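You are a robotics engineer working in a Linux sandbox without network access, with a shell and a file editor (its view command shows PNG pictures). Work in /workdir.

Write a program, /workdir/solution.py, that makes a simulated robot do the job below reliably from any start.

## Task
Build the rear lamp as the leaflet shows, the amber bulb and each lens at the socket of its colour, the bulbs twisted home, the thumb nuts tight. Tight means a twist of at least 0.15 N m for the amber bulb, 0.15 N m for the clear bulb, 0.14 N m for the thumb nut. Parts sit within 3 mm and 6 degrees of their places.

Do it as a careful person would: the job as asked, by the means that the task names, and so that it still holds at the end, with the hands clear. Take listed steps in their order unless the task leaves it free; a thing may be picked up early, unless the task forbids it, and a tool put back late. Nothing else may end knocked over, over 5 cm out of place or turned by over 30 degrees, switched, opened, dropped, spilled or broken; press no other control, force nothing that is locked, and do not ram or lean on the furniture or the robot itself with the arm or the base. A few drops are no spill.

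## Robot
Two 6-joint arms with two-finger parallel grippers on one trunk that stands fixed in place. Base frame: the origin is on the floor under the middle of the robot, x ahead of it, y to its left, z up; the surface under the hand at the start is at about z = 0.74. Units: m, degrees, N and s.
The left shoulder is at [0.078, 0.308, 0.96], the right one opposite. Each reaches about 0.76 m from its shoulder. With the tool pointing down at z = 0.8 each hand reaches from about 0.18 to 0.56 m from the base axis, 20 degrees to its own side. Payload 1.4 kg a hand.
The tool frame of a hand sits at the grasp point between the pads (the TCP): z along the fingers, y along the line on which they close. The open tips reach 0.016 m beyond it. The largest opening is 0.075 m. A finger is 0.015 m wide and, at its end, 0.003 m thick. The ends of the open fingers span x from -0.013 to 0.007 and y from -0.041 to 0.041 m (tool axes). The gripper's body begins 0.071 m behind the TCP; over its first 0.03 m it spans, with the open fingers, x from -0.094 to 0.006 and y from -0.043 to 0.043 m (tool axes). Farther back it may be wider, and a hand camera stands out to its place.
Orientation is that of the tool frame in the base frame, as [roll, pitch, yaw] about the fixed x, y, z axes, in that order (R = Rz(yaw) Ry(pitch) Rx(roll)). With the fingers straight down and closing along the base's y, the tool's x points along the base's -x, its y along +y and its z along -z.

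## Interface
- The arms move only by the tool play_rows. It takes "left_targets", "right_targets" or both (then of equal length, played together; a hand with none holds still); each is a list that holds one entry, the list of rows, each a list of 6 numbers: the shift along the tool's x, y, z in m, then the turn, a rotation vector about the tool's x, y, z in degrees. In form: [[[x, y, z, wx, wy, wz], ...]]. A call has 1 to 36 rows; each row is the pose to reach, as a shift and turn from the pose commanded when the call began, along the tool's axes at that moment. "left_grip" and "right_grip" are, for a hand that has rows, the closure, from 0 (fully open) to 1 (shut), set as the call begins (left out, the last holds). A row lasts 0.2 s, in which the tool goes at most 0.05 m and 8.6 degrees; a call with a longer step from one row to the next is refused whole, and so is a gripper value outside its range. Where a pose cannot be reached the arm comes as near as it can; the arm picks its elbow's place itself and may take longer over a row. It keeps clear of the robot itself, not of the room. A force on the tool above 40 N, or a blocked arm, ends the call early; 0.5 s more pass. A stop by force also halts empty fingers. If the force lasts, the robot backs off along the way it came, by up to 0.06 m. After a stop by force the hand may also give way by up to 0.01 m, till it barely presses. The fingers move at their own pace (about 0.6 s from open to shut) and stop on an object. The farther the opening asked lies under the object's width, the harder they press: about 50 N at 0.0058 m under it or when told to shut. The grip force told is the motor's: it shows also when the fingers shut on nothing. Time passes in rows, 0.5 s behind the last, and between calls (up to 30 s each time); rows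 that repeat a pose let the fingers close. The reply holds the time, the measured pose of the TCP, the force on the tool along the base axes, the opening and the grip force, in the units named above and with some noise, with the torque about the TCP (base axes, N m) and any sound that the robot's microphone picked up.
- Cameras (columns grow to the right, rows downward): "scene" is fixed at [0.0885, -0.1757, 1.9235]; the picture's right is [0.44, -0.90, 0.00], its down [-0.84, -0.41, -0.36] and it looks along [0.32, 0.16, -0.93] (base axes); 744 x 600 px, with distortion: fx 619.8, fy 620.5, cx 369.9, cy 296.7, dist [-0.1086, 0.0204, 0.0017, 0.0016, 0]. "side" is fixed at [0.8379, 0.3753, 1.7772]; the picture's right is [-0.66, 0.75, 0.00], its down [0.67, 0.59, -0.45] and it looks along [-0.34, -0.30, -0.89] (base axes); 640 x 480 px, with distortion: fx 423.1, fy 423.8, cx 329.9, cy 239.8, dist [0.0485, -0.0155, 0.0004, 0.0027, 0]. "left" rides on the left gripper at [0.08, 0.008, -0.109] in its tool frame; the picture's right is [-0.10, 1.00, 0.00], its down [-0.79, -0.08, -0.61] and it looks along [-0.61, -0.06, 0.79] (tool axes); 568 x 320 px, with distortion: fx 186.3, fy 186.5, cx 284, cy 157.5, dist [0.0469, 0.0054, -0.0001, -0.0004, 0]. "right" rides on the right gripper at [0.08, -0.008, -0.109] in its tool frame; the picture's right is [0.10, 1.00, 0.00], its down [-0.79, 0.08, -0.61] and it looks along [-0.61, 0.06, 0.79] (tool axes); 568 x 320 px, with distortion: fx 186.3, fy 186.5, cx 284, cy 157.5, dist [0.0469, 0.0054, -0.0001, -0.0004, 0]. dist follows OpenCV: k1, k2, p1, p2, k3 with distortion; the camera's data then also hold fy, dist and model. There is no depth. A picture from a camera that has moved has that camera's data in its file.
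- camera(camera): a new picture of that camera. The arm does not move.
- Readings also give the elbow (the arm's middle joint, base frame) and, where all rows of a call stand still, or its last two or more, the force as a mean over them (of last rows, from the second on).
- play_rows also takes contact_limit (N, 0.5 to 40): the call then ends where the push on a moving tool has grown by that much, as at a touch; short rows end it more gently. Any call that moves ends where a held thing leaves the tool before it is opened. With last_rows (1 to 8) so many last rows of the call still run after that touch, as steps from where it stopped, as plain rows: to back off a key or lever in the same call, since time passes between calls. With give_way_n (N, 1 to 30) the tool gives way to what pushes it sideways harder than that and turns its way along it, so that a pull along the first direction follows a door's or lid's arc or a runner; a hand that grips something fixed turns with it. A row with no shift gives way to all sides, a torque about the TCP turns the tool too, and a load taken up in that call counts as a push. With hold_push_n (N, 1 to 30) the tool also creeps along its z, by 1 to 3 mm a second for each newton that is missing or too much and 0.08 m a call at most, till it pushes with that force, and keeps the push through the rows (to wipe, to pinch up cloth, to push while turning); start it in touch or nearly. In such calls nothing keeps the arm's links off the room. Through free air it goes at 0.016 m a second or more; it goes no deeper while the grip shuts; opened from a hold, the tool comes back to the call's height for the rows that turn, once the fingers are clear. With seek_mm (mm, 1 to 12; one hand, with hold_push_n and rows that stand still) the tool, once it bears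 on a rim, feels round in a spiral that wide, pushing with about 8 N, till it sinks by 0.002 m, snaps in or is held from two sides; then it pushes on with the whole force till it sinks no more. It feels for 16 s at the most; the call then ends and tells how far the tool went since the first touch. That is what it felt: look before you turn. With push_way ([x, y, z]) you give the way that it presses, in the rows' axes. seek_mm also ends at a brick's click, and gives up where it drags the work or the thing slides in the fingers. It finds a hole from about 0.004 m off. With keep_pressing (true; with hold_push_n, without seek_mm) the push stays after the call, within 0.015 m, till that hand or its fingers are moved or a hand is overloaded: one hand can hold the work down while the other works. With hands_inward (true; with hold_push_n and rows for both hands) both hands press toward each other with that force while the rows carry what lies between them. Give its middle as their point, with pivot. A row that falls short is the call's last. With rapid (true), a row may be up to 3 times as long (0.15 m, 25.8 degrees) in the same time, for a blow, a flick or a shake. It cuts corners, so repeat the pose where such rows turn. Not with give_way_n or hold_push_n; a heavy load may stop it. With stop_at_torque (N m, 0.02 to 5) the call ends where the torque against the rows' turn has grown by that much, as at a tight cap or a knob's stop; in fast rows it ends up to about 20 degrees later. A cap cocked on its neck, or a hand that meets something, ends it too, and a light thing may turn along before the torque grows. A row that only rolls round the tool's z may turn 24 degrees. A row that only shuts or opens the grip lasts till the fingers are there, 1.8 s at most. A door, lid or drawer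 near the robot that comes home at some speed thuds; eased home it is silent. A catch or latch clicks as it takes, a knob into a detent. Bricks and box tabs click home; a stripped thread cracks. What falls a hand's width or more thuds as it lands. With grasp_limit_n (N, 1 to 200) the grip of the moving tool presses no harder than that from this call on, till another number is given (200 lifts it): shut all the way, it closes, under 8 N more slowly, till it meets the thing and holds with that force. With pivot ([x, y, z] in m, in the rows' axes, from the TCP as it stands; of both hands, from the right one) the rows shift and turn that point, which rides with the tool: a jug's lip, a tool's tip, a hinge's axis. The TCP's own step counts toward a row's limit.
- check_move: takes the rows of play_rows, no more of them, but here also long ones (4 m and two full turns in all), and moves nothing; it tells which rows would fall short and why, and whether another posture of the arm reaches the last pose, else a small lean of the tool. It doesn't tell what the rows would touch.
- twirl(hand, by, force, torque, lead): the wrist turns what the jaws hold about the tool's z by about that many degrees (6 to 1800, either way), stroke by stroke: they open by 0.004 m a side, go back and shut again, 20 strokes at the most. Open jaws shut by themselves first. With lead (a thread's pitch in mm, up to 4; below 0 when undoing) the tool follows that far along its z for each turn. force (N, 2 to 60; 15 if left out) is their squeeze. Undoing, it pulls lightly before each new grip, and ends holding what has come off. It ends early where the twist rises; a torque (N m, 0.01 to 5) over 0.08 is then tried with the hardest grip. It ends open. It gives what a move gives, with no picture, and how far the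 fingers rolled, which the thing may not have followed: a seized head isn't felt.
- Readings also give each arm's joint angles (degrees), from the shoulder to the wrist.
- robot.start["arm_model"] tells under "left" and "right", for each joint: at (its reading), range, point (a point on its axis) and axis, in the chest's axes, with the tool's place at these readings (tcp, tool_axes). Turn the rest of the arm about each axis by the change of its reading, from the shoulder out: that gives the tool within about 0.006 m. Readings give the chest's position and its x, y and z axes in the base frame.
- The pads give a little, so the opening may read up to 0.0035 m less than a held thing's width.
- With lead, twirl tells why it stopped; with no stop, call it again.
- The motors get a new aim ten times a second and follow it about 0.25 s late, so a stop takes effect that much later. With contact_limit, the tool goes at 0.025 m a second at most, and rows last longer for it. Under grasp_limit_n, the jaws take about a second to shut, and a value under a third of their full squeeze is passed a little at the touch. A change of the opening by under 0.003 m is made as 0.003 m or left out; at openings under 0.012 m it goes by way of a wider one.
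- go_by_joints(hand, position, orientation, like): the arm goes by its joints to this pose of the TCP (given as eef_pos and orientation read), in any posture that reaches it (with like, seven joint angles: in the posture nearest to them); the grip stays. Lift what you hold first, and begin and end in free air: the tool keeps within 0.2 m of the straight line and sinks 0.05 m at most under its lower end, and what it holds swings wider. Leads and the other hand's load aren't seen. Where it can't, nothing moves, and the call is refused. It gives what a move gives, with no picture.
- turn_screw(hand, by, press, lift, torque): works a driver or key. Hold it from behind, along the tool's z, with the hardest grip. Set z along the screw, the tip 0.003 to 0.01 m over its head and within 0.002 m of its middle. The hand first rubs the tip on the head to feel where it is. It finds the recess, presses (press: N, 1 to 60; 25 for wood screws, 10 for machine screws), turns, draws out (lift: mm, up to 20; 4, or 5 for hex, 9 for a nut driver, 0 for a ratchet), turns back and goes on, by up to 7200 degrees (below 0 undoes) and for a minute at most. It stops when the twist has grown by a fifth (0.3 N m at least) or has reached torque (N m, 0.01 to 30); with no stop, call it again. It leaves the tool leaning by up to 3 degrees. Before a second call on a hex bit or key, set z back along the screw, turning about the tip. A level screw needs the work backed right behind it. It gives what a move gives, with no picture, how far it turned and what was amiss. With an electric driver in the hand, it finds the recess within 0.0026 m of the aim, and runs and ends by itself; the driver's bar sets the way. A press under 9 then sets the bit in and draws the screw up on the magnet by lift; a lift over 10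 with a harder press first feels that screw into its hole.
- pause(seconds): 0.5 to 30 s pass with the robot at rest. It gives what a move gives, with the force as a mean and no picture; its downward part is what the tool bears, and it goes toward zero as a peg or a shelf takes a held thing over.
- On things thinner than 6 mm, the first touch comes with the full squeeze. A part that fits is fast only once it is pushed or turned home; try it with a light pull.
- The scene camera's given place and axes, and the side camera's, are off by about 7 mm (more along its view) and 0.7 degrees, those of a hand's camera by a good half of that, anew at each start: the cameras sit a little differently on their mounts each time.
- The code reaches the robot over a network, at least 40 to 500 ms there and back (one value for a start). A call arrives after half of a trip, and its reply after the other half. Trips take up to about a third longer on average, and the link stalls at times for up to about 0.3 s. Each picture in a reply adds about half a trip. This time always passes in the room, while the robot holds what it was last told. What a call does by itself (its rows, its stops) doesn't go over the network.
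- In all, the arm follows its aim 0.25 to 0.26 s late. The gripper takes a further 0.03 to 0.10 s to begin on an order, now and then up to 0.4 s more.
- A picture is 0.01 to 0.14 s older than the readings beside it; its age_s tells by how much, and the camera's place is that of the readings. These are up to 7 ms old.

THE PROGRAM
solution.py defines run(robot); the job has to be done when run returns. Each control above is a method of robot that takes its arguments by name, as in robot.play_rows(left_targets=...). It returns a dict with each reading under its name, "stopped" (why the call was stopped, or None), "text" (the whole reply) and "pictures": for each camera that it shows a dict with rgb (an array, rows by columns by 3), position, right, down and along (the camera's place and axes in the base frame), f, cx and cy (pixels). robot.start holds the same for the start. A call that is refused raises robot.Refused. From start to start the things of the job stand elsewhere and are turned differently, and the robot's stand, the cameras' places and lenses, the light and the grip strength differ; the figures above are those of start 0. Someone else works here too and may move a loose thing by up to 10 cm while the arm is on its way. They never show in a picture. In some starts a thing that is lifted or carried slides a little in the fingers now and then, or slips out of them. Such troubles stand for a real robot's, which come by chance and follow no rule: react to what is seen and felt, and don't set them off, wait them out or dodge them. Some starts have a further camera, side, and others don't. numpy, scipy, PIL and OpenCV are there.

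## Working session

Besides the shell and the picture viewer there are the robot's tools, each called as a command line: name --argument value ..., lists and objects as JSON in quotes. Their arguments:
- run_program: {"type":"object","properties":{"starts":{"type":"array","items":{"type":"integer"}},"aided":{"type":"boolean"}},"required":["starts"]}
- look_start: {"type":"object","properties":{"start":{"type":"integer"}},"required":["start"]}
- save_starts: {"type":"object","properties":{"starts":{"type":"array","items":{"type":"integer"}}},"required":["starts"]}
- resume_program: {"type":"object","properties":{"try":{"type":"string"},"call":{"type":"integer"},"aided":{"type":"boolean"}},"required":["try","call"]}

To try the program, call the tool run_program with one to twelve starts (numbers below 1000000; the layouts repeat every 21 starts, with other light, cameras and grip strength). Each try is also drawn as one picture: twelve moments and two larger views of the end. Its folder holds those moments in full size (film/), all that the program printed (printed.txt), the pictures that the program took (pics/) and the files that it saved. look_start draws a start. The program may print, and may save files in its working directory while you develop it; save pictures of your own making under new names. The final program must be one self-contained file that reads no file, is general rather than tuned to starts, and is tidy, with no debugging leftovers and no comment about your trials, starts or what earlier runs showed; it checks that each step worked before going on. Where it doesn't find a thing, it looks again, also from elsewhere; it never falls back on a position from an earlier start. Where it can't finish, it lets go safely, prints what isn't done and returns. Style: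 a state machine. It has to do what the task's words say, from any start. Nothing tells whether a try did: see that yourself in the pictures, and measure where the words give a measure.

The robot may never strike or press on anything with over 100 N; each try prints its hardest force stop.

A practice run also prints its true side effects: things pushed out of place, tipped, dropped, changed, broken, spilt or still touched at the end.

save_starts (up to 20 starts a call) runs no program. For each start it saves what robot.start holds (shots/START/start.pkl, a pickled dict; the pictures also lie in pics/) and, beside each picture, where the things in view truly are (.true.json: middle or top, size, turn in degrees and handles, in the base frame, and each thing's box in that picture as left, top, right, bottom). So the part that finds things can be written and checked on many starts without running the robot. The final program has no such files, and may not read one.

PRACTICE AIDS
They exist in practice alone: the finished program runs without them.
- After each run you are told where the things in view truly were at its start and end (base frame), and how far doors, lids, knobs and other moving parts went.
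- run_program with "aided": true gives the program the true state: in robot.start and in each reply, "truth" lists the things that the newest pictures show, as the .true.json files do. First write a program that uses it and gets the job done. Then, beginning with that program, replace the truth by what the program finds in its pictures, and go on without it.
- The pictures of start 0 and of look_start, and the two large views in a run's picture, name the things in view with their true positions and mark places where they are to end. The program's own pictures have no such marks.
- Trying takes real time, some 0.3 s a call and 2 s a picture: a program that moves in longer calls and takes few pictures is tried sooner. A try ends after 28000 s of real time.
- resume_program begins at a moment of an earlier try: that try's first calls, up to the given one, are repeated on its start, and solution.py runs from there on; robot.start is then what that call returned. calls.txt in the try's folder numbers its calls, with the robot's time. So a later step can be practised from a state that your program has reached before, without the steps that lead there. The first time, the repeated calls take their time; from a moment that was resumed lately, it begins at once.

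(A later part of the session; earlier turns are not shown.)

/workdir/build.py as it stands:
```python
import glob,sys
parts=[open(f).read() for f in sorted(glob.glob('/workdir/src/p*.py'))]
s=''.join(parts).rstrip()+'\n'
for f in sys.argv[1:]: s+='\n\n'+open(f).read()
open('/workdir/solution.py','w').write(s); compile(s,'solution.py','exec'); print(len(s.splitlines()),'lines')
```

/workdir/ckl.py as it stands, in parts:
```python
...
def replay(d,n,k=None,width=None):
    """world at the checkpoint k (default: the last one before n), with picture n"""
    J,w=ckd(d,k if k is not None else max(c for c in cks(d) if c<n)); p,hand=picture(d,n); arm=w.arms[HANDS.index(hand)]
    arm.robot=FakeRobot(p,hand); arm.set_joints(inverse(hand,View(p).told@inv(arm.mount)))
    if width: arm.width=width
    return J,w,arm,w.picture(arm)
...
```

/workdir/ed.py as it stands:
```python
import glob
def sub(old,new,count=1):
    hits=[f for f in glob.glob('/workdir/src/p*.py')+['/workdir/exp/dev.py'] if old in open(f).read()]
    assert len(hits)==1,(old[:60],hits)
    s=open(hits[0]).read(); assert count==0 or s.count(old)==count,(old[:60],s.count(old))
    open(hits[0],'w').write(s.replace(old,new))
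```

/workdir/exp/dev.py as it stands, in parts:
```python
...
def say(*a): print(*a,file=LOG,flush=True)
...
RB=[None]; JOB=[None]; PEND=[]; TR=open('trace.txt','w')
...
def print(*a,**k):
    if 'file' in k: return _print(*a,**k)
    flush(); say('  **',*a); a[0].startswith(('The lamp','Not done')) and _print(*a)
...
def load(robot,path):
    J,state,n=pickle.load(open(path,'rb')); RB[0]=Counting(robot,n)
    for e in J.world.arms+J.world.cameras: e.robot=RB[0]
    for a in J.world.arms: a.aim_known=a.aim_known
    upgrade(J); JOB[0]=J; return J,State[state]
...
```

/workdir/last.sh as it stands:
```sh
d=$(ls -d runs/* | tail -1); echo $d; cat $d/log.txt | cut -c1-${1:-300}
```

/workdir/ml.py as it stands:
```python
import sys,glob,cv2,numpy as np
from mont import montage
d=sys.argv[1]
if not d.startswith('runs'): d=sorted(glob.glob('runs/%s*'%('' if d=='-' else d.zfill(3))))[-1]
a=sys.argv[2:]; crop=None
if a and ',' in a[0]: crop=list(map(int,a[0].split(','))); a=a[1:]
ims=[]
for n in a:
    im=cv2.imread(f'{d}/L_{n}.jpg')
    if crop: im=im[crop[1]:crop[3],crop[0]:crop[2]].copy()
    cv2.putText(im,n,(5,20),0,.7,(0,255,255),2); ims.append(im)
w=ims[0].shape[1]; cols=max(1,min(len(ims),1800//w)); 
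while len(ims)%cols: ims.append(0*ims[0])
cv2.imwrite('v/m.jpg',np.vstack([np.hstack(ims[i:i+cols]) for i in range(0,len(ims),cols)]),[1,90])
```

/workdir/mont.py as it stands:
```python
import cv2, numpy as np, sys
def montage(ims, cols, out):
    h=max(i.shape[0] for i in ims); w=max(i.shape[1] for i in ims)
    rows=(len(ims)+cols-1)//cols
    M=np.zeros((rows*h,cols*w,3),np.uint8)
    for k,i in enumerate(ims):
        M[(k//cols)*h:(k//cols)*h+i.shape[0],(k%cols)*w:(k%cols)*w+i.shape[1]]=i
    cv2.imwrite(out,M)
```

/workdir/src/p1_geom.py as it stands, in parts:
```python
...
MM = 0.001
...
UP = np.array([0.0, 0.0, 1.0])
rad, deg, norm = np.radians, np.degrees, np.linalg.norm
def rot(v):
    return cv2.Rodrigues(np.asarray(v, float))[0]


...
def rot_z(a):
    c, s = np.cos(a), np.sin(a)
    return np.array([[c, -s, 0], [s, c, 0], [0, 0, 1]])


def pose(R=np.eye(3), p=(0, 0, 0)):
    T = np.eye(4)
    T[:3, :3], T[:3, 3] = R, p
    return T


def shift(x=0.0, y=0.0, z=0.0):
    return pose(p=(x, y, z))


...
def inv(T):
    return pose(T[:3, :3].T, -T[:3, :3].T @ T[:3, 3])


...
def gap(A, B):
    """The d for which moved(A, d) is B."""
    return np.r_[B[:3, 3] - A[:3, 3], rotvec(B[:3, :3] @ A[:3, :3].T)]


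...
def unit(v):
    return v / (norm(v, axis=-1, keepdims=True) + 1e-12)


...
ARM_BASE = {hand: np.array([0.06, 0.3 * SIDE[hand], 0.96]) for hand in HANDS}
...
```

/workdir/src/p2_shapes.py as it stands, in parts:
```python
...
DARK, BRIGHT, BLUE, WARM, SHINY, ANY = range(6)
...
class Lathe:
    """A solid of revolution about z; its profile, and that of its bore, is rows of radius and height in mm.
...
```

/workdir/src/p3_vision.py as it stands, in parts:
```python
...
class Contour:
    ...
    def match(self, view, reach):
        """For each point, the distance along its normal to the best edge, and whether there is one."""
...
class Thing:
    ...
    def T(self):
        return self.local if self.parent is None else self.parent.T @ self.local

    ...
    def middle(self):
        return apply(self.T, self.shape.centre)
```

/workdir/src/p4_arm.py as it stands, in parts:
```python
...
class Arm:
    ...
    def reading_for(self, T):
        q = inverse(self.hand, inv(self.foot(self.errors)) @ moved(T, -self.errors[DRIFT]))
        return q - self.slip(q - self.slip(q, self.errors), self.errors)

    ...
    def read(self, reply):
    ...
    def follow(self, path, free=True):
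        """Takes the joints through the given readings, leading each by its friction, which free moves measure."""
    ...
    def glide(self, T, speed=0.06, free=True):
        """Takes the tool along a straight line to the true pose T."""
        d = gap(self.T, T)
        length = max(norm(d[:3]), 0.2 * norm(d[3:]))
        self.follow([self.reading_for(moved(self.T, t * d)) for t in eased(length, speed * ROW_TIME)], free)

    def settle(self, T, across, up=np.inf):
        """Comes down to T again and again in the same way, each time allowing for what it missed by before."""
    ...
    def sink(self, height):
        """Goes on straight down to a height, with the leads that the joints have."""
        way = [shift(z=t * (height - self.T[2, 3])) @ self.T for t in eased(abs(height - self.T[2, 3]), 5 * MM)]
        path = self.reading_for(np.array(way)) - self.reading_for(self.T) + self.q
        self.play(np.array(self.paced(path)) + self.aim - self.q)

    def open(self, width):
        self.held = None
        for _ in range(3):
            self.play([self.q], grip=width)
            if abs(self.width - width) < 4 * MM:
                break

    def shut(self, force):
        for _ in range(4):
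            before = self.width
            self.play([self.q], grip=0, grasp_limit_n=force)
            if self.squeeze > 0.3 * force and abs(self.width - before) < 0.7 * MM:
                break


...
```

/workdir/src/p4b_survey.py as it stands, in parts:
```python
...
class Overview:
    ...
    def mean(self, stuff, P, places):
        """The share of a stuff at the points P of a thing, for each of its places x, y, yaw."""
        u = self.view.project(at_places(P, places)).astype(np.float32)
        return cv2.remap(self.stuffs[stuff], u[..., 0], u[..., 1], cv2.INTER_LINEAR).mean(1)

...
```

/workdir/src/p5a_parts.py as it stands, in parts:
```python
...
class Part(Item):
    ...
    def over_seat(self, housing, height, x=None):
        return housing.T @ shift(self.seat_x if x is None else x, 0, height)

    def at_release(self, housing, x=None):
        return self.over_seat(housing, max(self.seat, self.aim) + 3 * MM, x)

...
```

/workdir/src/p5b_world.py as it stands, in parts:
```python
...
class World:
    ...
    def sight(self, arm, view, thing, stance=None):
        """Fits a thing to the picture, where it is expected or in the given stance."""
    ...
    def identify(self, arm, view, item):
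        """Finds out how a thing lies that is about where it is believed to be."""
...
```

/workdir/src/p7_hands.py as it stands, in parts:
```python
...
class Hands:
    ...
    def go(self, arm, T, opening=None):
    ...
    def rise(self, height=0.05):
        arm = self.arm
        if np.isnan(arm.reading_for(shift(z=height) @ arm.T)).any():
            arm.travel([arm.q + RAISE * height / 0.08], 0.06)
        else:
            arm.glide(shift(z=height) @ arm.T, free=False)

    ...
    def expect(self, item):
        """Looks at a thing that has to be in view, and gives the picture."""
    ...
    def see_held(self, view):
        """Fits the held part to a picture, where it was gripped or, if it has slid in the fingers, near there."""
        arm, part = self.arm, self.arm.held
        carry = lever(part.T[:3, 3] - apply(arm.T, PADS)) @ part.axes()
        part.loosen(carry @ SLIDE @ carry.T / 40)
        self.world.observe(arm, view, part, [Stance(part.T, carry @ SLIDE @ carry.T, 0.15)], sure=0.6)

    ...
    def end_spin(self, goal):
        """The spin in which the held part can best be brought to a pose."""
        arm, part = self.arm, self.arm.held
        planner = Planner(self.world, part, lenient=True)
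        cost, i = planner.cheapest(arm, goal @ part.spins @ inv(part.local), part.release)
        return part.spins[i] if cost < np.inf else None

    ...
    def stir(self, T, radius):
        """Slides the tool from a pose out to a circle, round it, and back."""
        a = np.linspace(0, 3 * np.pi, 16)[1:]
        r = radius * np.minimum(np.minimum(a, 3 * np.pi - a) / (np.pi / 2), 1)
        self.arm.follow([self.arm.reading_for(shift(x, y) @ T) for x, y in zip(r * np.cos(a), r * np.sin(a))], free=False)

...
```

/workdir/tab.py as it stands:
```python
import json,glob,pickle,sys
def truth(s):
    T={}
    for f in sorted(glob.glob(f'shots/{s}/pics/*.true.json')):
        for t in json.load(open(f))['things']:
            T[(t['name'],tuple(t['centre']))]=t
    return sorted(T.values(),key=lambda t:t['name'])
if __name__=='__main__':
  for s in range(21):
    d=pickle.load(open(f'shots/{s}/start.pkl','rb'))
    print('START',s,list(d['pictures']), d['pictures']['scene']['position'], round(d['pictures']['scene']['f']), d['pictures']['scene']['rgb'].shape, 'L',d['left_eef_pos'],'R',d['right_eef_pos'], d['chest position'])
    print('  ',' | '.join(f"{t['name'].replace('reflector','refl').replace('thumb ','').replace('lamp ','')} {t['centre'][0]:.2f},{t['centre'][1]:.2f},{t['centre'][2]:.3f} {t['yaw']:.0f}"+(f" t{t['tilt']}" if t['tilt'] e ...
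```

```bash
cd /workdir && python3 ml.py - 380,150,780,520 167 169 189 209
```

```text
(no output)
```

View /workdir/v/m.jpg

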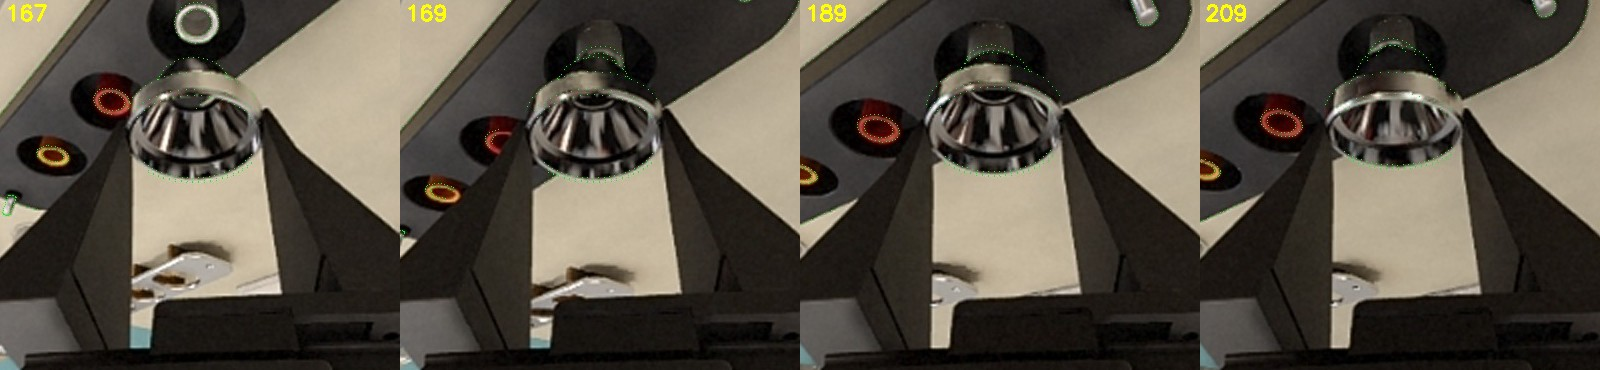

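```bash
cd /workdir && cat > bias.py <<'E'
import re,sys,glob,numpy as np
np.set_printoptions(precision=1,suppress=True,linewidth=200)
name=sys.argv[1]
for r in sys.argv[2:]:
  for d in sorted(glob.glob(f'runs/{r}_*')):
    out=[]; cur=None; st=None
    for l in open(d+'/log.txt'):
        if not l.startswith(' '): st=l.split()[0]; continue
        m=re.match(r'  pick (.*) \[.*\] (left|right) .*lean (\d+).*-> \[(.*)\]',l)
        if m:
            if cur and cur[2]: out.append(cur)
            g=np.array(m[4].split(),float); b=np.array([60,300 if m[2]=='left' else -300]); u=(g[:2]-b)/np.linalg.norm(g[:2]-b)
            cur=[m[3]+m[2][0],u,[],0] if name in m[1] else None
        if st=='FIT' and cur:
            if 'stir' in l: cur[3]+=1
            h=re.search(r'housing\?? [^|]*e\[(.*?)\]',l); p=re.findall(name[:4]+r'\S* \d[^|]*e\[(.*?)\]',l)
            if h and p and len(cur[2])<2:
                e=np.array(eval(p[-1]),float)-eval(h[1]); u=cur[1]; cur[2].append([e[:2]@u,u[0]*e[1]-u[1]*e[0],e[2]])
    if cur and cur[2]: out.append(cur)
    print(d[5:],*[f"{c[0]}{np.mean(c[2],0)}s{c[3]}" for c in out])
E
python3 bias.py reflector 035 038 043; python3 bias.py lens 035 043;  python3 bias.py bulb 035 038 043
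```

```text
035_start0 10l[-1.   0.4 -0.5]s0 30r[ 0.4 -0.3  0. ]s0 30l[-0.4  0.4 -0.5]s0
038_start1 15l[0.1 0.7 0. ]s0 30l[-2.1  0.7  1. ]s0 45l[-2.2  0.5 -0.5]s0
038_start2 5l[0.1 0.7 0.5]s0 30l[1.1 1.  0. ]s0 50l[-0.4  0.3  1. ]s3
038_start3 3l[0. 0. 1.]s0 14l[ 1.8  0.3 -0.5]s0 5l[-0.4  1.5  1.5]s1
043_start1 15l[-1.3  0.9  1.5]s12 20l[-1.3  0.9  0.5]s5 30l[-0.3  1.1  0. ]s1 45l[-2.9  1.2 -0.5]s12 45r[-10.7   4.3   1. ]s12 15r[-3.8 -0.2  1.5]s0
043_start2 5l[-1.1 -0.2  0. ]s2 20l[-1.4  0.1  1. ]s9 51l[-1.  -1.1  0. ]s12 35r[0.2 0.5 1. ]s0
043_start3 0l[ 0.9  1.2 -0.5]s0 9l[-1.1 -0.3  1. ]s0 6l[-2.8 -1.2  1. ]s4
043_start4 15l[0.4 0.3 0. ]s6 20r[-1.6 -0.9  1.5]s0 40l[ 0.7  0.  -0.5]s1
035_start0 5r[ 0.  0. -1.]s0 5r[ 0.7 -0.7  1.5]s0 5r[ 0.   0.  -0.5]s0
043_start1 5r[-0.9  0.5 -0.5]s1 15r[-1.6  0.1 -0.5]s0
043_start2 20r[2.  0.7 1. ]s0 20r[ 0.8  1.3 -1. ]s0 20r[-0.2  2.1  0. ]s0
043_start3 0r[ 0.1 -1.4  0. ]s0 5r[ 0.  0. -1.]s1 20r[1.  1.1 0. ]s0
043_start4
035_start0 17l[ 4.  -3.1 -2. ]s0 32l[ 5.6  1.5 -1. ]s0 19l[ 2.9 -4.8 -1. ]s0 47l[ 1.4 -0.  -6.5]s1
038_start1 40l[ 5.5  2.6 -1.5]s0 37l[ 6.2  4.2 -1.5]s0 22l[ 6.7  1.  -1. ]s1
038_start2
038_start3 0l[ 1.  -1.1 -1.5]s0 42r[ 2.2 -2.7  3.5]s3 43r[ 0.9  1.8 -1.5]s1 37r[ 1.8 -1.7 -6. ]s0
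043_start1 43l[ 4.3 -0.4 -1. ]s1 45l[ 0.7 -0.1 -1. ]s0 22l[ 1.5  4.2 -0.5]s0
043_start2 3l[ 0.3 -2.2 -3. ]s0 42l[-0.7  0.8  2. ]s1 37l[ 2.1 -3.5 -1. ]s5
043_start3 0l[ 1.5  2.  -4. ]s0 38r[ 0.   0.  -4.5]s0 22r[1.  1.1 0.5]s1
043_start4 42l[ 0.5  1.7 -8. ]s0 29l[ 0.7  2.1 -3.5]s0
```

```bash
cd /workdir && python3 - <<'E'
import tab,json,glob
t=json.load(open(glob.glob('shots/0/pics/*scene.true.json')[0]))
for u in (t if isinstance(t,list) else t['things']): print(u['name'],u.get('size'))
E
cat > t13.py <<'E'
# held reflector: refit with model variants, compare to the logged estimate
from ckl import *
import sys
def variant(ro,ri,wall):
    B=[(15,0),(22,22.9),(ro,23),(ro,32)]
    return Lathe(B,bore=[(11.5,0),(19,23),(23.5,32)],rings=[(ri,31.3,BRIGHT,True),(ro,31.3,SHINY,False)]),[Lathe(B,ANY,clear=True)]*wall
V=[(26.8,24.2,1),(26.8,24.2,0),(27,24.4,1),(27,24.4,0),(27.2,24.6,1)]
res=[]
for d in glob.glob('runs/043_*')+glob.glob('runs/038_*'):
    L=open(d+'/log.txt').read().split('\n')
    for i,l in enumerate(L):
        m=re.match(r'FIT reflector @(\d+)',l); n=re.match(r'  L(\d+) housing [^|]*e(\[.*?\]).*refl [^|]*e(\[.*?\])(t\d+)?',L[i+1] if m else '')
        if not n or int((n[4] or 't0')[1:])>2 or 'RECOVER' in L[i-2]: continue
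        rel=np.array(eval(n[3]))-eval(n[2]); out=[]
        for v in V:
            J,w,arm,view=replay(d,int(n[1]),int(m[1])); p=arm.held
            p.shape,p.details=variant(*v); J.hands.arm=arm
            w.identify(arm,view,w.housing); J.hands.see_held(view); s=w.sight(arm,view,p)
            out.append(np.r_[(p.middle()-w.housing.middle())*1e3,s.fit*100])
        ref=out[0 if '043' in d else 1][:3]-rel; u=unit((p.middle()-ARM_BASE[arm.hand])*(1,1,0)); F=np.array([u,np.cross(UP,u),UP])
        res.append([np.r_[F@(o[:3]-ref),o[3]] for o in out])
res=np.array(res); print(len(res))
for v,m,s in zip(V,res.mean(0),res.std(0)): print(v,m,s)
E
python3 t13.py
```

```text
lamp housing [0.306, 0.094, 0.049]
reflector bowl [0.054, 0.054, 0.032]
amber lens [0.066, 0.066, 0.038]
reflector bowl [0.054, 0.054, 0.032]
red lens [0.066, 0.066, 0.038]
reflector bowl [0.054, 0.054, 0.032]
clear lens [0.066, 0.066, 0.038]
blue seal [0.306, 0.08, 0.002]
chrome bezel [0.306, 0.08, 0.006]
amber bulb [0.026, 0.026, 0.05]
clear bulb [0.026, 0.026, 0.05]
clear bulb [0.026, 0.026, 0.05]
thumb nut [0.02, 0.019, 0.014]
thumb nut [0.02, 0.019, 0.014]
bulb block [0.17, 0.04, 0.016]
reflector block [0.236, 0.05, 0.014]
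14
(26.8, 24.2, 1) [-0.9  0.9  0.5 73.6] [1.1 0.9 0.6 8.9]
(26.8, 24.2, 0) [-0.6  0.7  0.3 80.9] [1.3 0.8 0.6 9. ]
(27, 24.4, 1) [-0.9  0.9  0.5 74.6] [1.1 0.9 0.6 8.9]
(27, 24.4, 0) [-0.6  0.7  0.3 80.8] [1.2 0.8 0.5 8.2]
(27.2, 24.6, 1) [-0.8  0.8  0.4 74.5] [1.1 0.8 0.5 8.9]
```

```bash
cd /workdir && cat > /tmp/e.py <<'E'
from ed import sub
sub("""        for _ in range(5):
            miss = gap(T, self.T)[:3]
            if norm(miss[:2]) < across and abs(miss[2]) < up:
                break
            allowance -= 0.5 * np.clip(miss, -5 * MM, 5 * MM)
""","""        for gain in (0, 0.5, 0.4, 0.3, 0.3):
            miss = gap(T, self.T)[:3]
            if norm(miss[:2]) < across and abs(miss[2]) < up:
                break
            allowance -= gain * np.clip(miss, -5 * MM, 5 * MM)
""")
sub("""(46 * MM, 57 * MM), 68 * MM, 63 * MM, 35""","""(46 * MM, 57 * MM), 68 * MM, 63 * MM, 50""")
sub("""[(15, 0), (22, 22.9), (26.8, 23), (26.8, 32)]""","""[(15, 0), (22, 22.9), (27, 23), (27, 32)]""")
sub("""[(24.2, 31.3, BRIGHT, True), (26.8, 31.3, SHINY, False)]""","""[(24.4, 31.3, BRIGHT, True), (27, 31.3, SHINY, False)]""")
E
python3 /tmp/e.py; cat > exp/y.py <<'E'
CK='/workdir/runs/043_start1/ck_165.pkl'
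def run(robot):
    J,state=load(robot,CK)
    H=J.hands; arm=H.arm; part=arm.held; housing=J.world.housing
    spin=H.end_spin(part.at_release(housing)); arm.shut(50)
    def tool(height): return part.over_seat(housing, height) @ spin @ inv(part.local)
    H.go(arm, tool(part.hover + 0.035)); H.see_held(H.expect(housing))
    out=unit((tool(0)[:3,3]-ARM_BASE[arm.hand])*(1,1,0)); F=np.array([out,np.cross(UP,out),UP])
    rng=np.random.default_rng(0)
    def off(h): return F@gap(tool(h),arm.T)[:3]*1e3
    for k in range(14):
        arm.glide(tool(part.hover),0.04)
        H.see_held(H.expect(housing))
        bias=rng.normal(size=2)*1*MM
        spots=np.stack(np.meshgrid(*[np.linspace(-4,4,33)*MM]*2),-1).reshape(-1,2)
        chance=np.exp(-0.5*(norm(spots,axis=1)/(1.5*MM))**2); o=[]; n0=RB[0].n
        for i in range(8):
            arm.settle(shift(*spots[chance.argmax()]+bias)@tool(part.mouth+5*MM),0.9*MM,4*MM)
            arm.sink(tool(part.mouth-6*MM)[2,3]); d=gap(tool(part.mouth),arm.T)[:3]; o.append(off(part.mouth))
            if d[2]>-2.5*MM and k%2:
                c=arm.T.copy(); c[2,3]=tool(part.mouth-5*MM)[2,3]; H.stir(shift(*-out[:2]*1.5*MM)@c,3*MM); d=gap(tool(part.mouth),arm.T)[:3]; o+=['s',off(part.mouth)]
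            if d[2]<-2.5*MM: break
            chance*=1-0.9*np.exp(-0.5*(norm(spots+bias-d[:2],axis=1)/(1*MM))**2)
        ok=d[2]<-2.5*MM
        if ok: arm.sink(tool(part.mouth-12*MM)[2,3]); o+=['>',off(part.mouth)]
        say('TRY',k,ok,RB[0].n-n0,*o)
        H.rise(max(0.005,tool(part.hover)[2,3]-arm.T[2,3]+0.008))
E
python3 build.py exp/dev.py exp/y.py
```

```text
2549 lines
```

resume_program --try "runs/043_start1" --call 165 --aided true

```text
start 1: the program ran to its end; ended at 1164 s after 432 calls; force stops 0; side effects: lamp bowl is still touched; picture: runs/046_start1/film.png
truly, at the start (base frame, m): lamp housing middle [0.604, -0.005, 0.764], turned -4.0 degrees; reflector bowl middle [0.571, 0.281, 0.764], turned 6.0 degrees; amber lens middle [0.536, -0.471, 0.759], turned -112.0 degrees; reflector bowl middle [0.686, 0.49, 0.756], turned -129.0 degrees; red lens middle [0.455, -0.118, 0.759], turned -96.0 degrees; reflector bowl middle [0.514, 0.11, 0.756], turned 148.0 degrees; clear lens middle [0.52, -0.354, 0.759], turned 77.0 degrees; blue seal middle [0.738, 0.273, 0.758], turned -112.0 degrees; chrome bezel middle [0.691, -0.392, 0.76], turned -90.0 degrees; amber bulb middle [0.495, 0.29, 0.769], turned -94.0 degrees; clear bulb middle [0.392, 0.132, 0.75], turned -118.0 degrees; clear bulb middle [0.456, 0.421, 0.751], turned -103.0 degrees; thumb nut middle [0.536, -0.2, 0.747], turned 121.0 degrees; thumb nut middle [0.437, -0.186, 0.747], turned -7.0 degrees; bulb block middle [0.495, 0.29, 0.748], turned -94.0 degrees; reflector block middle [0.59, 0.307, 0.747], turned -90.0 degrees
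truly, at the end (base frame, m): lamp housing middle [0.45, -0.098, 0.764], turned 87.0 degrees; reflector bowl middle [0.571, 0.281, 0.764], turned 6.0 degrees; amber lens middle [0.536, -0.471, 0.759], turned -112.0 degrees; reflector bowl middle [0.686, 0.49, 0.756], turned -129.0 degrees; red lens middle [0.467, -0.553, 0.759], turned 144.0 degrees; reflector bowl middle [0.463, -0.026, 0.8], turned 123.0 degrees; clear lens middle [0.52, -0.354, 0.759], turned 77.0 degrees; blue seal middle [0.738, 0.273, 0.758], turned -112.0 degrees; chrome bezel middle [0.691, -0.392, 0.76], turned -90.0 degrees; amber bulb middle [0.495, 0.29, 0.769], turned -94.0 degrees; clear bulb middle [0.392, 0.132, 0.75], turned -118.0 degrees; clear bulb middle [0.456, 0.421, 0.751], turned -103.0 degrees; thumb nut middle [0.576, -0.287, 0.747], turned -79.0 degrees; thumb nut middle [0.475, -0.417, 0.747], turned -63.0 degrees; bulb block middle [0.495, 0.29, 0.748], turned -94.0 degrees; reflector block middle [0.59, 0.307, 0.747], turned -90.0 degrees
```

```bash
cd /workdir && sh last.sh 400 | grep -v "settled\|stir"
```

```text
runs/046_start1
  shut 51.6 49.3 z82
  L168 housing 0.95/243e[-3,10,0] | refl 0.62/160e[-4,11,1]t1/2
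  L170 housing 0.94/223e[-3,10,0] | refl 0.67/161e[-4,11,1]t1/0
TRY 0 False 36 [ 2.5 -0.7  1.8] [ 2.4 -0.9  1.8] [ 0.  -0.7  1.6] [1.2 0.5 1.6] [0.2 0.9 0.5] [-1.7  0.1 -2.1] [ 0.4 -3.   1.3] [ 0.9 -1.4  1.7]
  L209 housing 0.94/227e[-4,8,0] | refl 0.69/163e[-5,10,1]t1/0
TRY 1 True 11 [1.6 1.9 1.1] s [1.3 1.6 0.6] [-1.3  1.   0.5] s [-2.9  1.1 -9.8] > [-2.9  0.9 -9.8]
  L223 housing 0.95/218e[-4,9,0] | refl 0.70/163e[-5,11,1]
TRY 2 False 37 [-0.5 -0.4 -1.7] [-0.8  0.7  0.6] [-0.6 -0.6  0.7] [-1.7 -0.1 -0.7] [0.6 1.4 1.8] [ 1.2 -0.6  1.2] [ 0.2 -2.4  1. ] [-0.5 -2.3  1.2]
  L263 housing 0.95/218e[-4,9,0] | refl 0.70/161e[-5,10,0]t1/0
TRY 3 True 25 [0.9 2.  1.6] s [1.2 2.3 0.8] [1.  1.7 2.3] s [0.8 1.2 1.1] [0.7 1.5 2. ] s [0.4 1.3 1. ] [-0.9  2.2  1.1] s [-0.4  2.3  1.1] [-0.7  0.9 -3.7] > [ -0.8   0.7 -10.3]
  L291 housing 0.95/218e[-4,9,0] | refl 0.68/161e[-5,11,1]
TRY 4 False 25 [ 0.8 -1.4  1.2] [-1.5 -1.5  1.4] [-0.2 -3.   1.7] [ 1.1 -0.   1.5] [ 1.5 -0.2  2.7] [-0.3 -0.1  1.3] [ 1.1 -2.5  2.7] [ 4.2 -2.3  2.6]
  L319 housing 0.95/220e[-4,11,0] | refl 0.66/160e[-4,13,1]
TRY 5 True 8 [1.1 0.2 3. ] s [ 2.3 -0.1  2.2] [-0.4  0.  -4.5] > [ -0.    0.1 -11.7]
  L330 housing 0.94/215e[-4,9,0] | refl 0.69/159e[-6,12,2]t1/1
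TRY 6 True 20 [-0.2 -1.3  3.1] [-2.5 -0.7  3. ] [-1.5 -2.   2.7] [-0.9 -2.6  2.7] [-1.9 -2.   3.1] [-3.3 -2.7  3.1] [-2.   0.1 -4.1] > [ -1.7   0.2 -12.6]
  L353 housing 0.92/215e[-4,9,0] | refl 0.65/160e[-6,12,2]t1/1
TRY 7 True 31 [ 0.1 -1.5  2.8] s [ 0.1 -0.9  2.7] [-1.6 -2.1  3.3] s [-0.7 -2.2  2.6] [0.5 1.  3.5] s [1.1 1.2 2.7] [-0.4 -1.   3.8] s [ 0.4 -0.8  2.6] [-1.1 -1.2  3.8] s [-0.9 -1.1  2.5] [-2.1 -0.4 -4.2] > [ -2.3  -0.3 -12.4]
  L387 housing 0.92/224e[-4,9,0] | refl 0.67/159e[-5,12,3]t1/1
TRY 8 False 44 [-0.1 -0.5  2.3] [-1.1 -1.2  3.6] [0.6 1.7 3.3] [ 2.  -1.2  3.5] [-3.1 -0.  -1.8] [0.4 0.7 3.7] [ 2.4 -3.5  3.5] [-0.3 -2.3  2.2]
  L434 housing 0.94/228e[-4,8,0] | refl 0.64/159e[-6,12,2]t2/0
TRY 9 False 38 [0.2 0.3 3.7] s [-0.4  0.4  2.5] [0.8 2.1 3.7] s [1.3 2.7 2.7] [-0.9  2.1  3.3] s [-0.6  1.7  2.7] [1.9 0.  2.6] s [ 3.2 -0.4  2.3] [1.4 0.7 3.5] s [1.8 0.8 2.6] [-3.4  1.9  1.7] s [-3.6  2.3  2.1] [-0.9  0.6  3.8] s [-0.6  0.2  2.7] [-0.8  0.7  3.8] s [-0.7  0.2  2.5]
  L475 housing 0.93/230e[-4,9,0] | refl 0.65/159e[-5,13,2]t2/0
TRY 10 False 36 [-1.   1.7  2.9] [0.6 0.6 3.9] [ 0.5 -0.4  3.8] [-0.6  0.2  3.7] [-1.8 -0.4  3.8] [-1.8  0.7  3.3] [1.5 3.7 3.7] [-1.9  2.7  3.5]
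  L514 housing 0.92/225e[-4,8,0] | refl 0.66/159e[-6,12,3]t2/1
TRY 11 True 14 [-0.5  0.2  2.6] s [ 0.5 -0.4  2.8] [-0.8 -0.7  3.3] s [-0.9 -0.7  2.8] [-3.7  1.9 -1.3] s [-4.5  1.4 -4.8] > [-5.   1.  -8.2]
  L531 housing 0.92/218e[-4,10,0] | refl 0.70/159e[-6,13,3]t2/1
TRY 12 False 25 [0.8 0.1 3.8] [4.1 0.8 4.8] [0.2 1.4 3. ] [2.9 1.4 3.8] [-0.6 -0.4  3.8] [ 3.8 -0.5  3.8] [3.2 2.5 3.9] [ 1.2 -0.6  2.8]
  L559 housing 0.94/229e[-4,10,0] | refl 0.66/160e[-6,13,2]t2/0
TRY 13 True 37 [ 1.2 -1.8  4.3] s [ 0.9 -1.5  3.1] [-0.1 -0.5  4. ] s [1.8 0.2 3. ] [-1.3 -1.1  3.8] s [ 0.2 -2.6  3. ] [-0.8 -0.3  4.1] s [ 1.5 -0.5  2.9] [ 0.2 -0.   3.2] s [ 1.2 -0.6  2.7] [-1.1 -1.2  3.3] s [ 0.3 -1.6  2.9] [-2.8 -1.4 -5.1] > [ -2.8  -1.3 -11.8]
```

```bash
cd /workdir && cat > exp/y.py <<'E'
CK='/workdir/runs/043_start1/ck_165.pkl'
def run(robot):
    J,state=load(robot,CK)
    H=J.hands; arm=H.arm; part=arm.held; housing=J.world.housing
    spin=H.end_spin(part.at_release(housing)); arm.shut(50)
    def tool(height): return part.over_seat(housing, height) @ spin @ inv(part.local)
    H.go(arm, tool(part.hover + 0.035)); H.see_held(H.expect(housing))
    out=unit((tool(0)[:3,3]-ARM_BASE[arm.hand])*(1,1,0)); F=np.array([out,np.cross(UP,out),UP])
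    rng=np.random.default_rng(0)
    def off(h): return F@(part.T[:3,3]-part.over_seat(housing,h)[:3,3])*1e3
    for k in range(36):
        arm.glide(tool(part.hover),0.04)
        if k%6==0:
            v=H.expect(housing)
            if k==0: H.see_held(v)
            else: J.world.sight(arm,v,part)
        bias=np.r_[rng.uniform(-1.5,1.5,size=2)*MM,0]; u=rot_z([0,np.pi,np.pi/2][k%3])@out
        def P(h,d,th):
            c=part.over_seat(housing,h)[:3,3]
            return pose(p=c+bias+d*MM*u)@pose(rot(np.cross(UP,u)*rad(th)))@pose(p=-c)@tool(h)
        th=9; m=part.mouth
        arm.glide(P(m+7*MM,2.5,th),0.03); arm.settle(P(m+7*MM,2.5,th),1.2*MM); o=[off(m)]
        arm.glide(P(m-4*MM,2.5,th),0.025,free=False); o.append(off(m))
        arm.follow([arm.reading_for(P(m-4*MM-t*2*MM,2.5-7.5*t,th)) for t in np.linspace(0,1,7)[1:]],free=False); o.append(off(m))
        if o[-1][2]<-1.5:
            arm.glide(P(m-10*MM,0,0),0.025,free=False); o.append(off(m))
        say('TRY',k%3,o[-1][2]<-5,F@bias*1e3,*o)
        H.rise(max(0.005,tool(part.hover)[2,3]-arm.T[2,3]+0.008))
E
python3 build.py exp/dev.py exp/y.py
```

```text
2550 lines
```

resume_program --try "runs/043_start1" --call 165 --aided true

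```text
start 1: the program crashed; ended at 308 s after 5 calls; force stops 0; side effects: lamp bowl is still touched; picture: runs/047_start1/film.png
truly, at the start (base frame, m): lamp housing middle [0.604, -0.005, 0.764], turned -4.0 degrees; reflector bowl middle [0.571, 0.281, 0.764], turned 6.0 degrees; amber lens middle [0.536, -0.471, 0.759], turned -112.0 degrees; reflector bowl middle [0.686, 0.49, 0.756], turned -129.0 degrees; red lens middle [0.455, -0.118, 0.759], turned -96.0 degrees; reflector bowl middle [0.514, 0.11, 0.756], turned 148.0 degrees; clear lens middle [0.52, -0.354, 0.759], turned 77.0 degrees; blue seal middle [0.738, 0.273, 0.758], turned -112.0 degrees; chrome bezel middle [0.691, -0.392, 0.76], turned -90.0 degrees; amber bulb middle [0.495, 0.29, 0.769], turned -94.0 degrees; clear bulb middle [0.392, 0.132, 0.75], turned -118.0 degrees; clear bulb middle [0.456, 0.421, 0.751], turned -103.0 degrees; thumb nut middle [0.536, -0.2, 0.747], turned 121.0 degrees; thumb nut middle [0.437, -0.186, 0.747], turned -7.0 degrees; bulb block middle [0.495, 0.29, 0.748], turned -94.0 degrees; reflector block middle [0.59, 0.307, 0.747], turned -90.0 degrees
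truly, at the end (base frame, m): lamp housing middle [0.449, -0.097, 0.764], turned 87.0 degrees; reflector bowl middle [0.571, 0.281, 0.764], turned 6.0 degrees; amber lens middle [0.536, -0.471, 0.759], turned -112.0 degrees; reflector bowl middle [0.686, 0.49, 0.756], turned -129.0 degrees; red lens middle [0.467, -0.553, 0.759], turned 144.0 degrees; reflector bowl middle [0.46, -0.025, 0.792], turned 124.0 degrees; clear lens middle [0.52, -0.354, 0.759], turned 77.0 degrees; blue seal middle [0.738, 0.273, 0.758], turned -112.0 degrees; chrome bezel middle [0.691, -0.392, 0.76], turned -90.0 degrees; amber bulb middle [0.495, 0.29, 0.769], turned -94.0 degrees; clear bulb middle [0.392, 0.132, 0.75], turned -118.0 degrees; clear bulb middle [0.456, 0.421, 0.751], turned -103.0 degrees; thumb nut middle [0.576, -0.287, 0.747], turned -79.0 degrees; thumb nut middle [0.475, -0.417, 0.747], turned -63.0 degrees; bulb block middle [0.495, 0.29, 0.748], turned -94.0 degrees; reflector block middle [0.59, 0.307, 0.747], turned -90.0 degrees
Traceback (most recent call last):
  File "solution.py", line 2544, in run
    arm.glide(P(m+7*MM,2.5,th),0.03); arm.settle(P(m+7*MM,2.5,th),1.2*MM); o=[off(m)]
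    ~~~~~~~~~^^^^^^^^^^^^^^^^^^^^^^^
  File "solution.py", line 890, in glide
    self.follow([self.reading_for(moved(self.T, t * d)) for t in eased(length, speed * ROW_TIME)], free)
    ~~~~~~~~~~~^^^^^^^^^^^^^^^^^^^^^^^^^^^^^^^^^^^^^^^^^^^^^^^^^^^^^^^^^^^^^^^^^^^^^^^^^^^^^^^^^^^^^^^^^
  File "solution.py", line 2442, in g
    r=f(self,*a,**k)
  File "solution.py", line 865, in follow
    for q in self.paced(path):
             ~~~~~~~~~~^^^^^^
  File "solution.py", line 855, in paced
    raise Trouble(f"the {self.hand} arm cannot reach that far")
sol.Trouble: the left arm cannot reach that far
```

```bash
cd /workdir && sh last.sh 400 | grep -v "settled\|stir" | sed 's/  */ /g'
```

```text
runs/047_start1
 shut 51.6 49.3 z82
 L168 housing 0.97/240e[-4,10,0] | refl 0.63/161e[-4,12,1]t1/1
```

```bash
cd /workdir && sed -i 's/\[0,np.pi,np.pi\/2\]/[np.pi,np.pi\/2,-np.pi*.75]/' exp/y.py && python3 build.py exp/dev.py exp/y.py
```

```text
2550 lines
```

resume_program --try "runs/043_start1" --call 165 --aided true

```text
start 1: the program ran to its end; ended at 747 s after 252 calls; force stops 0; side effects: lamp bowl is still touched; picture: runs/048_start1/film.png
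truly, at the start (base frame, m): lamp housing middle [0.604, -0.005, 0.764], turned -4.0 degrees; reflector bowl middle [0.571, 0.281, 0.764], turned 6.0 degrees; amber lens middle [0.536, -0.471, 0.759], turned -112.0 degrees; reflector bowl middle [0.686, 0.49, 0.756], turned -129.0 degrees; red lens middle [0.455, -0.118, 0.759], turned -96.0 degrees; reflector bowl middle [0.514, 0.11, 0.756], turned 148.0 degrees; clear lens middle [0.52, -0.354, 0.759], turned 77.0 degrees; blue seal middle [0.738, 0.273, 0.758], turned -112.0 degrees; chrome bezel middle [0.691, -0.392, 0.76], turned -90.0 degrees; amber bulb middle [0.495, 0.29, 0.769], turned -94.0 degrees; clear bulb middle [0.392, 0.132, 0.75], turned -118.0 degrees; clear bulb middle [0.456, 0.421, 0.751], turned -103.0 degrees; thumb nut middle [0.536, -0.2, 0.747], turned 121.0 degrees; thumb nut middle [0.437, -0.186, 0.747], turned -7.0 degrees; bulb block middle [0.495, 0.29, 0.748], turned -94.0 degrees; reflector block middle [0.59, 0.307, 0.747], turned -90.0 degrees
truly, at the end (base frame, m): lamp housing middle [0.448, -0.098, 0.764], turned 88.0 degrees; reflector bowl middle [0.571, 0.281, 0.764], turned 6.0 degrees; amber lens middle [0.536, -0.471, 0.759], turned -112.0 degrees; reflector bowl middle [0.686, 0.49, 0.756], turned -129.0 degrees; red lens middle [0.467, -0.553, 0.759], turned 144.0 degrees; reflector bowl middle [0.459, -0.024, 0.803], turned 122.0 degrees; clear lens middle [0.52, -0.354, 0.759], turned 77.0 degrees; blue seal middle [0.738, 0.273, 0.758], turned -112.0 degrees; chrome bezel middle [0.691, -0.392, 0.76], turned -90.0 degrees; amber bulb middle [0.495, 0.29, 0.769], turned -94.0 degrees; clear bulb middle [0.392, 0.132, 0.75], turned -118.0 degrees; clear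 bulb middle [0.456, 0.421, 0.751], turned -103.0 degrees; thumb nut middle [0.576, -0.287, 0.747], turned -79.0 degrees; thumb nut middle [0.475, -0.417, 0.747], turned -63.0 degrees; bulb block middle [0.495, 0.29, 0.748], turned -94.0 degrees; reflector block middle [0.59, 0.307, 0.747], turned -90.0 degrees
```

```bash
cd /workdir && sh last.sh 400 | grep -v "settled\|stir" | sed 's/  */ /g'
```

```text
runs/048_start1
 shut 51.6 49.3 z82
 L168 housing 0.95/243e[-3,10,0] | refl 0.62/160e[-4,11,1]t1/2
 L170 housing 0.95/224e[-3,10,0] | refl 0.69/161e[-3,12,3]t1/0
TRY 0 True [ 0.8 -0.3 0. ] [-2.7 -0.1 2.9] [ 0. 0.7 -1. ] [ 1.4 0.6 -6.9] [-0.5 -0.6 -9.6]
TRY 1 False [-0.2 -2. 0. ] [ 0.6 -0.1 8.3] [ 0.9 -1.1 3.7] [ 1.5 -2.6 3.5]
TRY 2 True [-0. 1.6 0. ] [-2.5 -0.2 6.7] [-0.1 0.3 -4.2] [ 0.8 1.4 -6.9] [ -0.7 -0.2 -10.9]
TRY 0 True [-0.2 0.7 0. ] [-2.5 1.8 5.6] [-1.4 1.6 1.5] [ 1.9 0.5 -8.7] [ -1. -0.2 -11.8]
TRY 1 False [-0.7 1.1 0. ] [-1.9 3.8 3.8] [0.4 3.8 0.9] [0.3 4. 0.9]
TRY 2 True [ 1.7 -0.6 0. ] [-0.1 -2.4 7. ] [ 1. -1.2 -2.5] [ 1.6 0.5 -8.9] [ 0.4 -0.6 -11.4]
 L212 housing 0.94/220e[-2,10,0] | refl? 0.58/161e[-3,12,2]t1/0
TRY 0 True [ 1.7 -0.4 0. ] [-0.9 0.2 5.8] [-0. -0.2 -3.5] [ 0.3 -0.2 -9.6] [ -0.5 -0.9 -11.6]
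TRY 1 False [ 1.1 -0.3 0. ] [1.1 1.3 6.4] [2.7 1. 2. ] [2.5 1. 1.5]
TRY 2 False [0.8 0.8 0. ] [-2.6 -0.4 5.8] [ 0.3 -0.6 4.9] [0.7 1.6 4.2]
TRY 0 True [-0.3 -0.6 0. ] [-3.5 -1. 5.7] [-1.2 -0.3 -3.1] [ 0. -0.3 -10. ] [ -2.2 -1.8 -12.2]
TRY 1 False [-0.4 -1.8 0. ] [-0.6 0.5 8.2] [-1.2 0.5 1.1] [-1.2 0.5 0.8]
TRY 2 True [0.1 0.7 0. ] [-2.4 -0.9 6.3] [-0.4 -1.3 -2.6] [-0.7 0.9 -8.5] [ -0.7 -0.6 -10.5]
 L258 housing 0.92/231e[-2,10,0] | refl? 0.58/161e[-3,12,3]t1/0
TRY 0 True [ 0.5 -0.1 0. ] [-1.5 -0.5 7.9] [-1.2 -0.5 0.8] [ 0.3 -0.6 -8.5] [ -0.9 -0.6 -11.4]
TRY 1 False [0.3 2.1 0. ] [0.5 4. 5.8] [1.4 3.5 2.1] [1.4 4.4 1.9]
TRY 2 True [0.2 0.7 0. ] [-1.7 -1.3 6.9] [ 0. -1.9 -1.4] [-0.3 0.7 -7.5] [-0.8 -0.7 -9.6]
TRY 0 True [0.7 0.1 0. ] [-1.1 0.2 7.7] [-0.9 -0. -1.2] [ 0.3 -0.3 -7.2] [-0.5 -0.8 -9.7]
TRY 1 True [-1.3 -0.2 0. ] [-0.3 2.4 7.8] [-0.9 1.1 1.6] [-0.5 -1.9 -4. ] [-1.4 -0.3 -9.6]
TRY 2 True [ 0.4 -0.4 0. ] [-1.7 -1.9 8.3] [-0.2 -1.9 -1.3] [ 0.4 -0.1 -7.6] [-0.3 -0.8 -9.6]
 L301 housing 0.85/234e[-4,11,0] | refl? 0.58/161e[-3,12,2]t1/0
TRY 0 True [-0.8 0.9 0. ] [-3.4 1.7 5.9] [-1.2 1.6 1. ] [ 2. 1.5 -5.6] [-0. 0.1 -8.4]
TRY 1 False [1.3 0.5 0. ] [0.5 2. 5.1] [1.7 1.9 2.1] [1.8 2.4 2. ]
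TRY 2 True [ 0.5 -0.3 0. ] [-0.6 -1.4 7.7] [-0.4 -2.1 1.8] [ 1.7 1. -5. ] [ 1.1 -0.6 -9. ]
TRY 0 True [ 0.5 -0.2 0. ] [-2.7 0.7 7. ] [ 0.9 -0.8 0.1] [ 2.4 -0.2 -6.7] [ 0.4 -0.4 -8.2]
TRY 1 False [-1. 0.7 0. ] [-1.6 3.2 4.9] [0.5 2.4 1.9] [0.5 2.4 1.3]
TRY 2 True [-0.9 -0.2 0. ] [-3.2 -1.2 7.3] [-1.3 -1.8 2. ] [ 0.7 0.7 -5. ] [ 0.2 -0.7 -8.4]
 L341 housing 0.94/225e[-3,11,0] | refl? 0.59/161e[-3,11,2]t1/0
TRY 0 True [-1.6 0. 0. ] [-4. 0.1 7.4] [-3.3 0.4 1.6] [ 1.1 0. -6.5] [-1.1 -0.6 -9.7]
TRY 1 False [ 1.2 -0.1 0. ] [0.4 2.6 6.3] [0.7 2.4 2.7] [0.2 0.9 1.5]
TRY 2 True [ 1.7 -0.3 0. ] [-0.3 -1.1 7.5] [ 1. -0.7 -1.1] [ 1.3 -0.1 -5.7] [ 0.4 -0.8 -7.5]
TRY 0 True [ 0.3 -1.1 0. ] [-3. -1. 5.5] [-0.1 -1. -0.1] [ 1.7 -1. -6. ] [ 0.5 -1.9 -8.6]
TRY 1 False [-0.7 0.6 0. ] [-0. 2.4 8.3] [0.7 2.4 2.5] [0.4 2.6 1.7]
TRY 2 True [ 0.2 -1.6 0. ] [-2.1 -2.8 6.7] [ 0.1 -1.6 -1.9] [ 0.9 -0.2 -6.5] [ -0.2 -1.2 -10. ]
 L380 housing 0.93/224e[-2,10,0] | refl? 0.62/161e[-3,12,2]t1/0
TRY 0 True [ 0.3 -0.9 0. ] [-2.8 0.1 7.3] [-0.7 -0.4 -0.8] [ 1. -0.3 -6.5] [-0.3 -0.8 -9. ]
TRY 1 False [-1.1 -0.6 0. ] [-1.7 1. 6. ] [-0.9 0.5 1.8] [-1. 0.9 1.1]
TRY 2 True [-0.8 0. 0. ] [-1.2 -1.7 8.6] [-0.7 -1.1 -1.2] [ 0.4 0.8 -5.6] [-1.5 -0.5 -9. ]
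TRY 0 True [-1.5 0.5 0. ] [-4.9 0.2 5.5] [-2.8 0.1 1. ] [ 0.5 0.1 -6.4] [-1. -0.7 -8.3]
TRY 1 False [ 0.4 -1.2 0. ] [1.6 1.1 9. ] [1.4 0.6 3.7] [ 1.4 -0.3 3.1]
TRY 2 True [-0.5 1.2 0. ] [-3.1 -0.1 6.6] [-0.8 -0.2 -1.8] [-0. 1.2 -6.8] [ -1.6 -0. -10.2]
```

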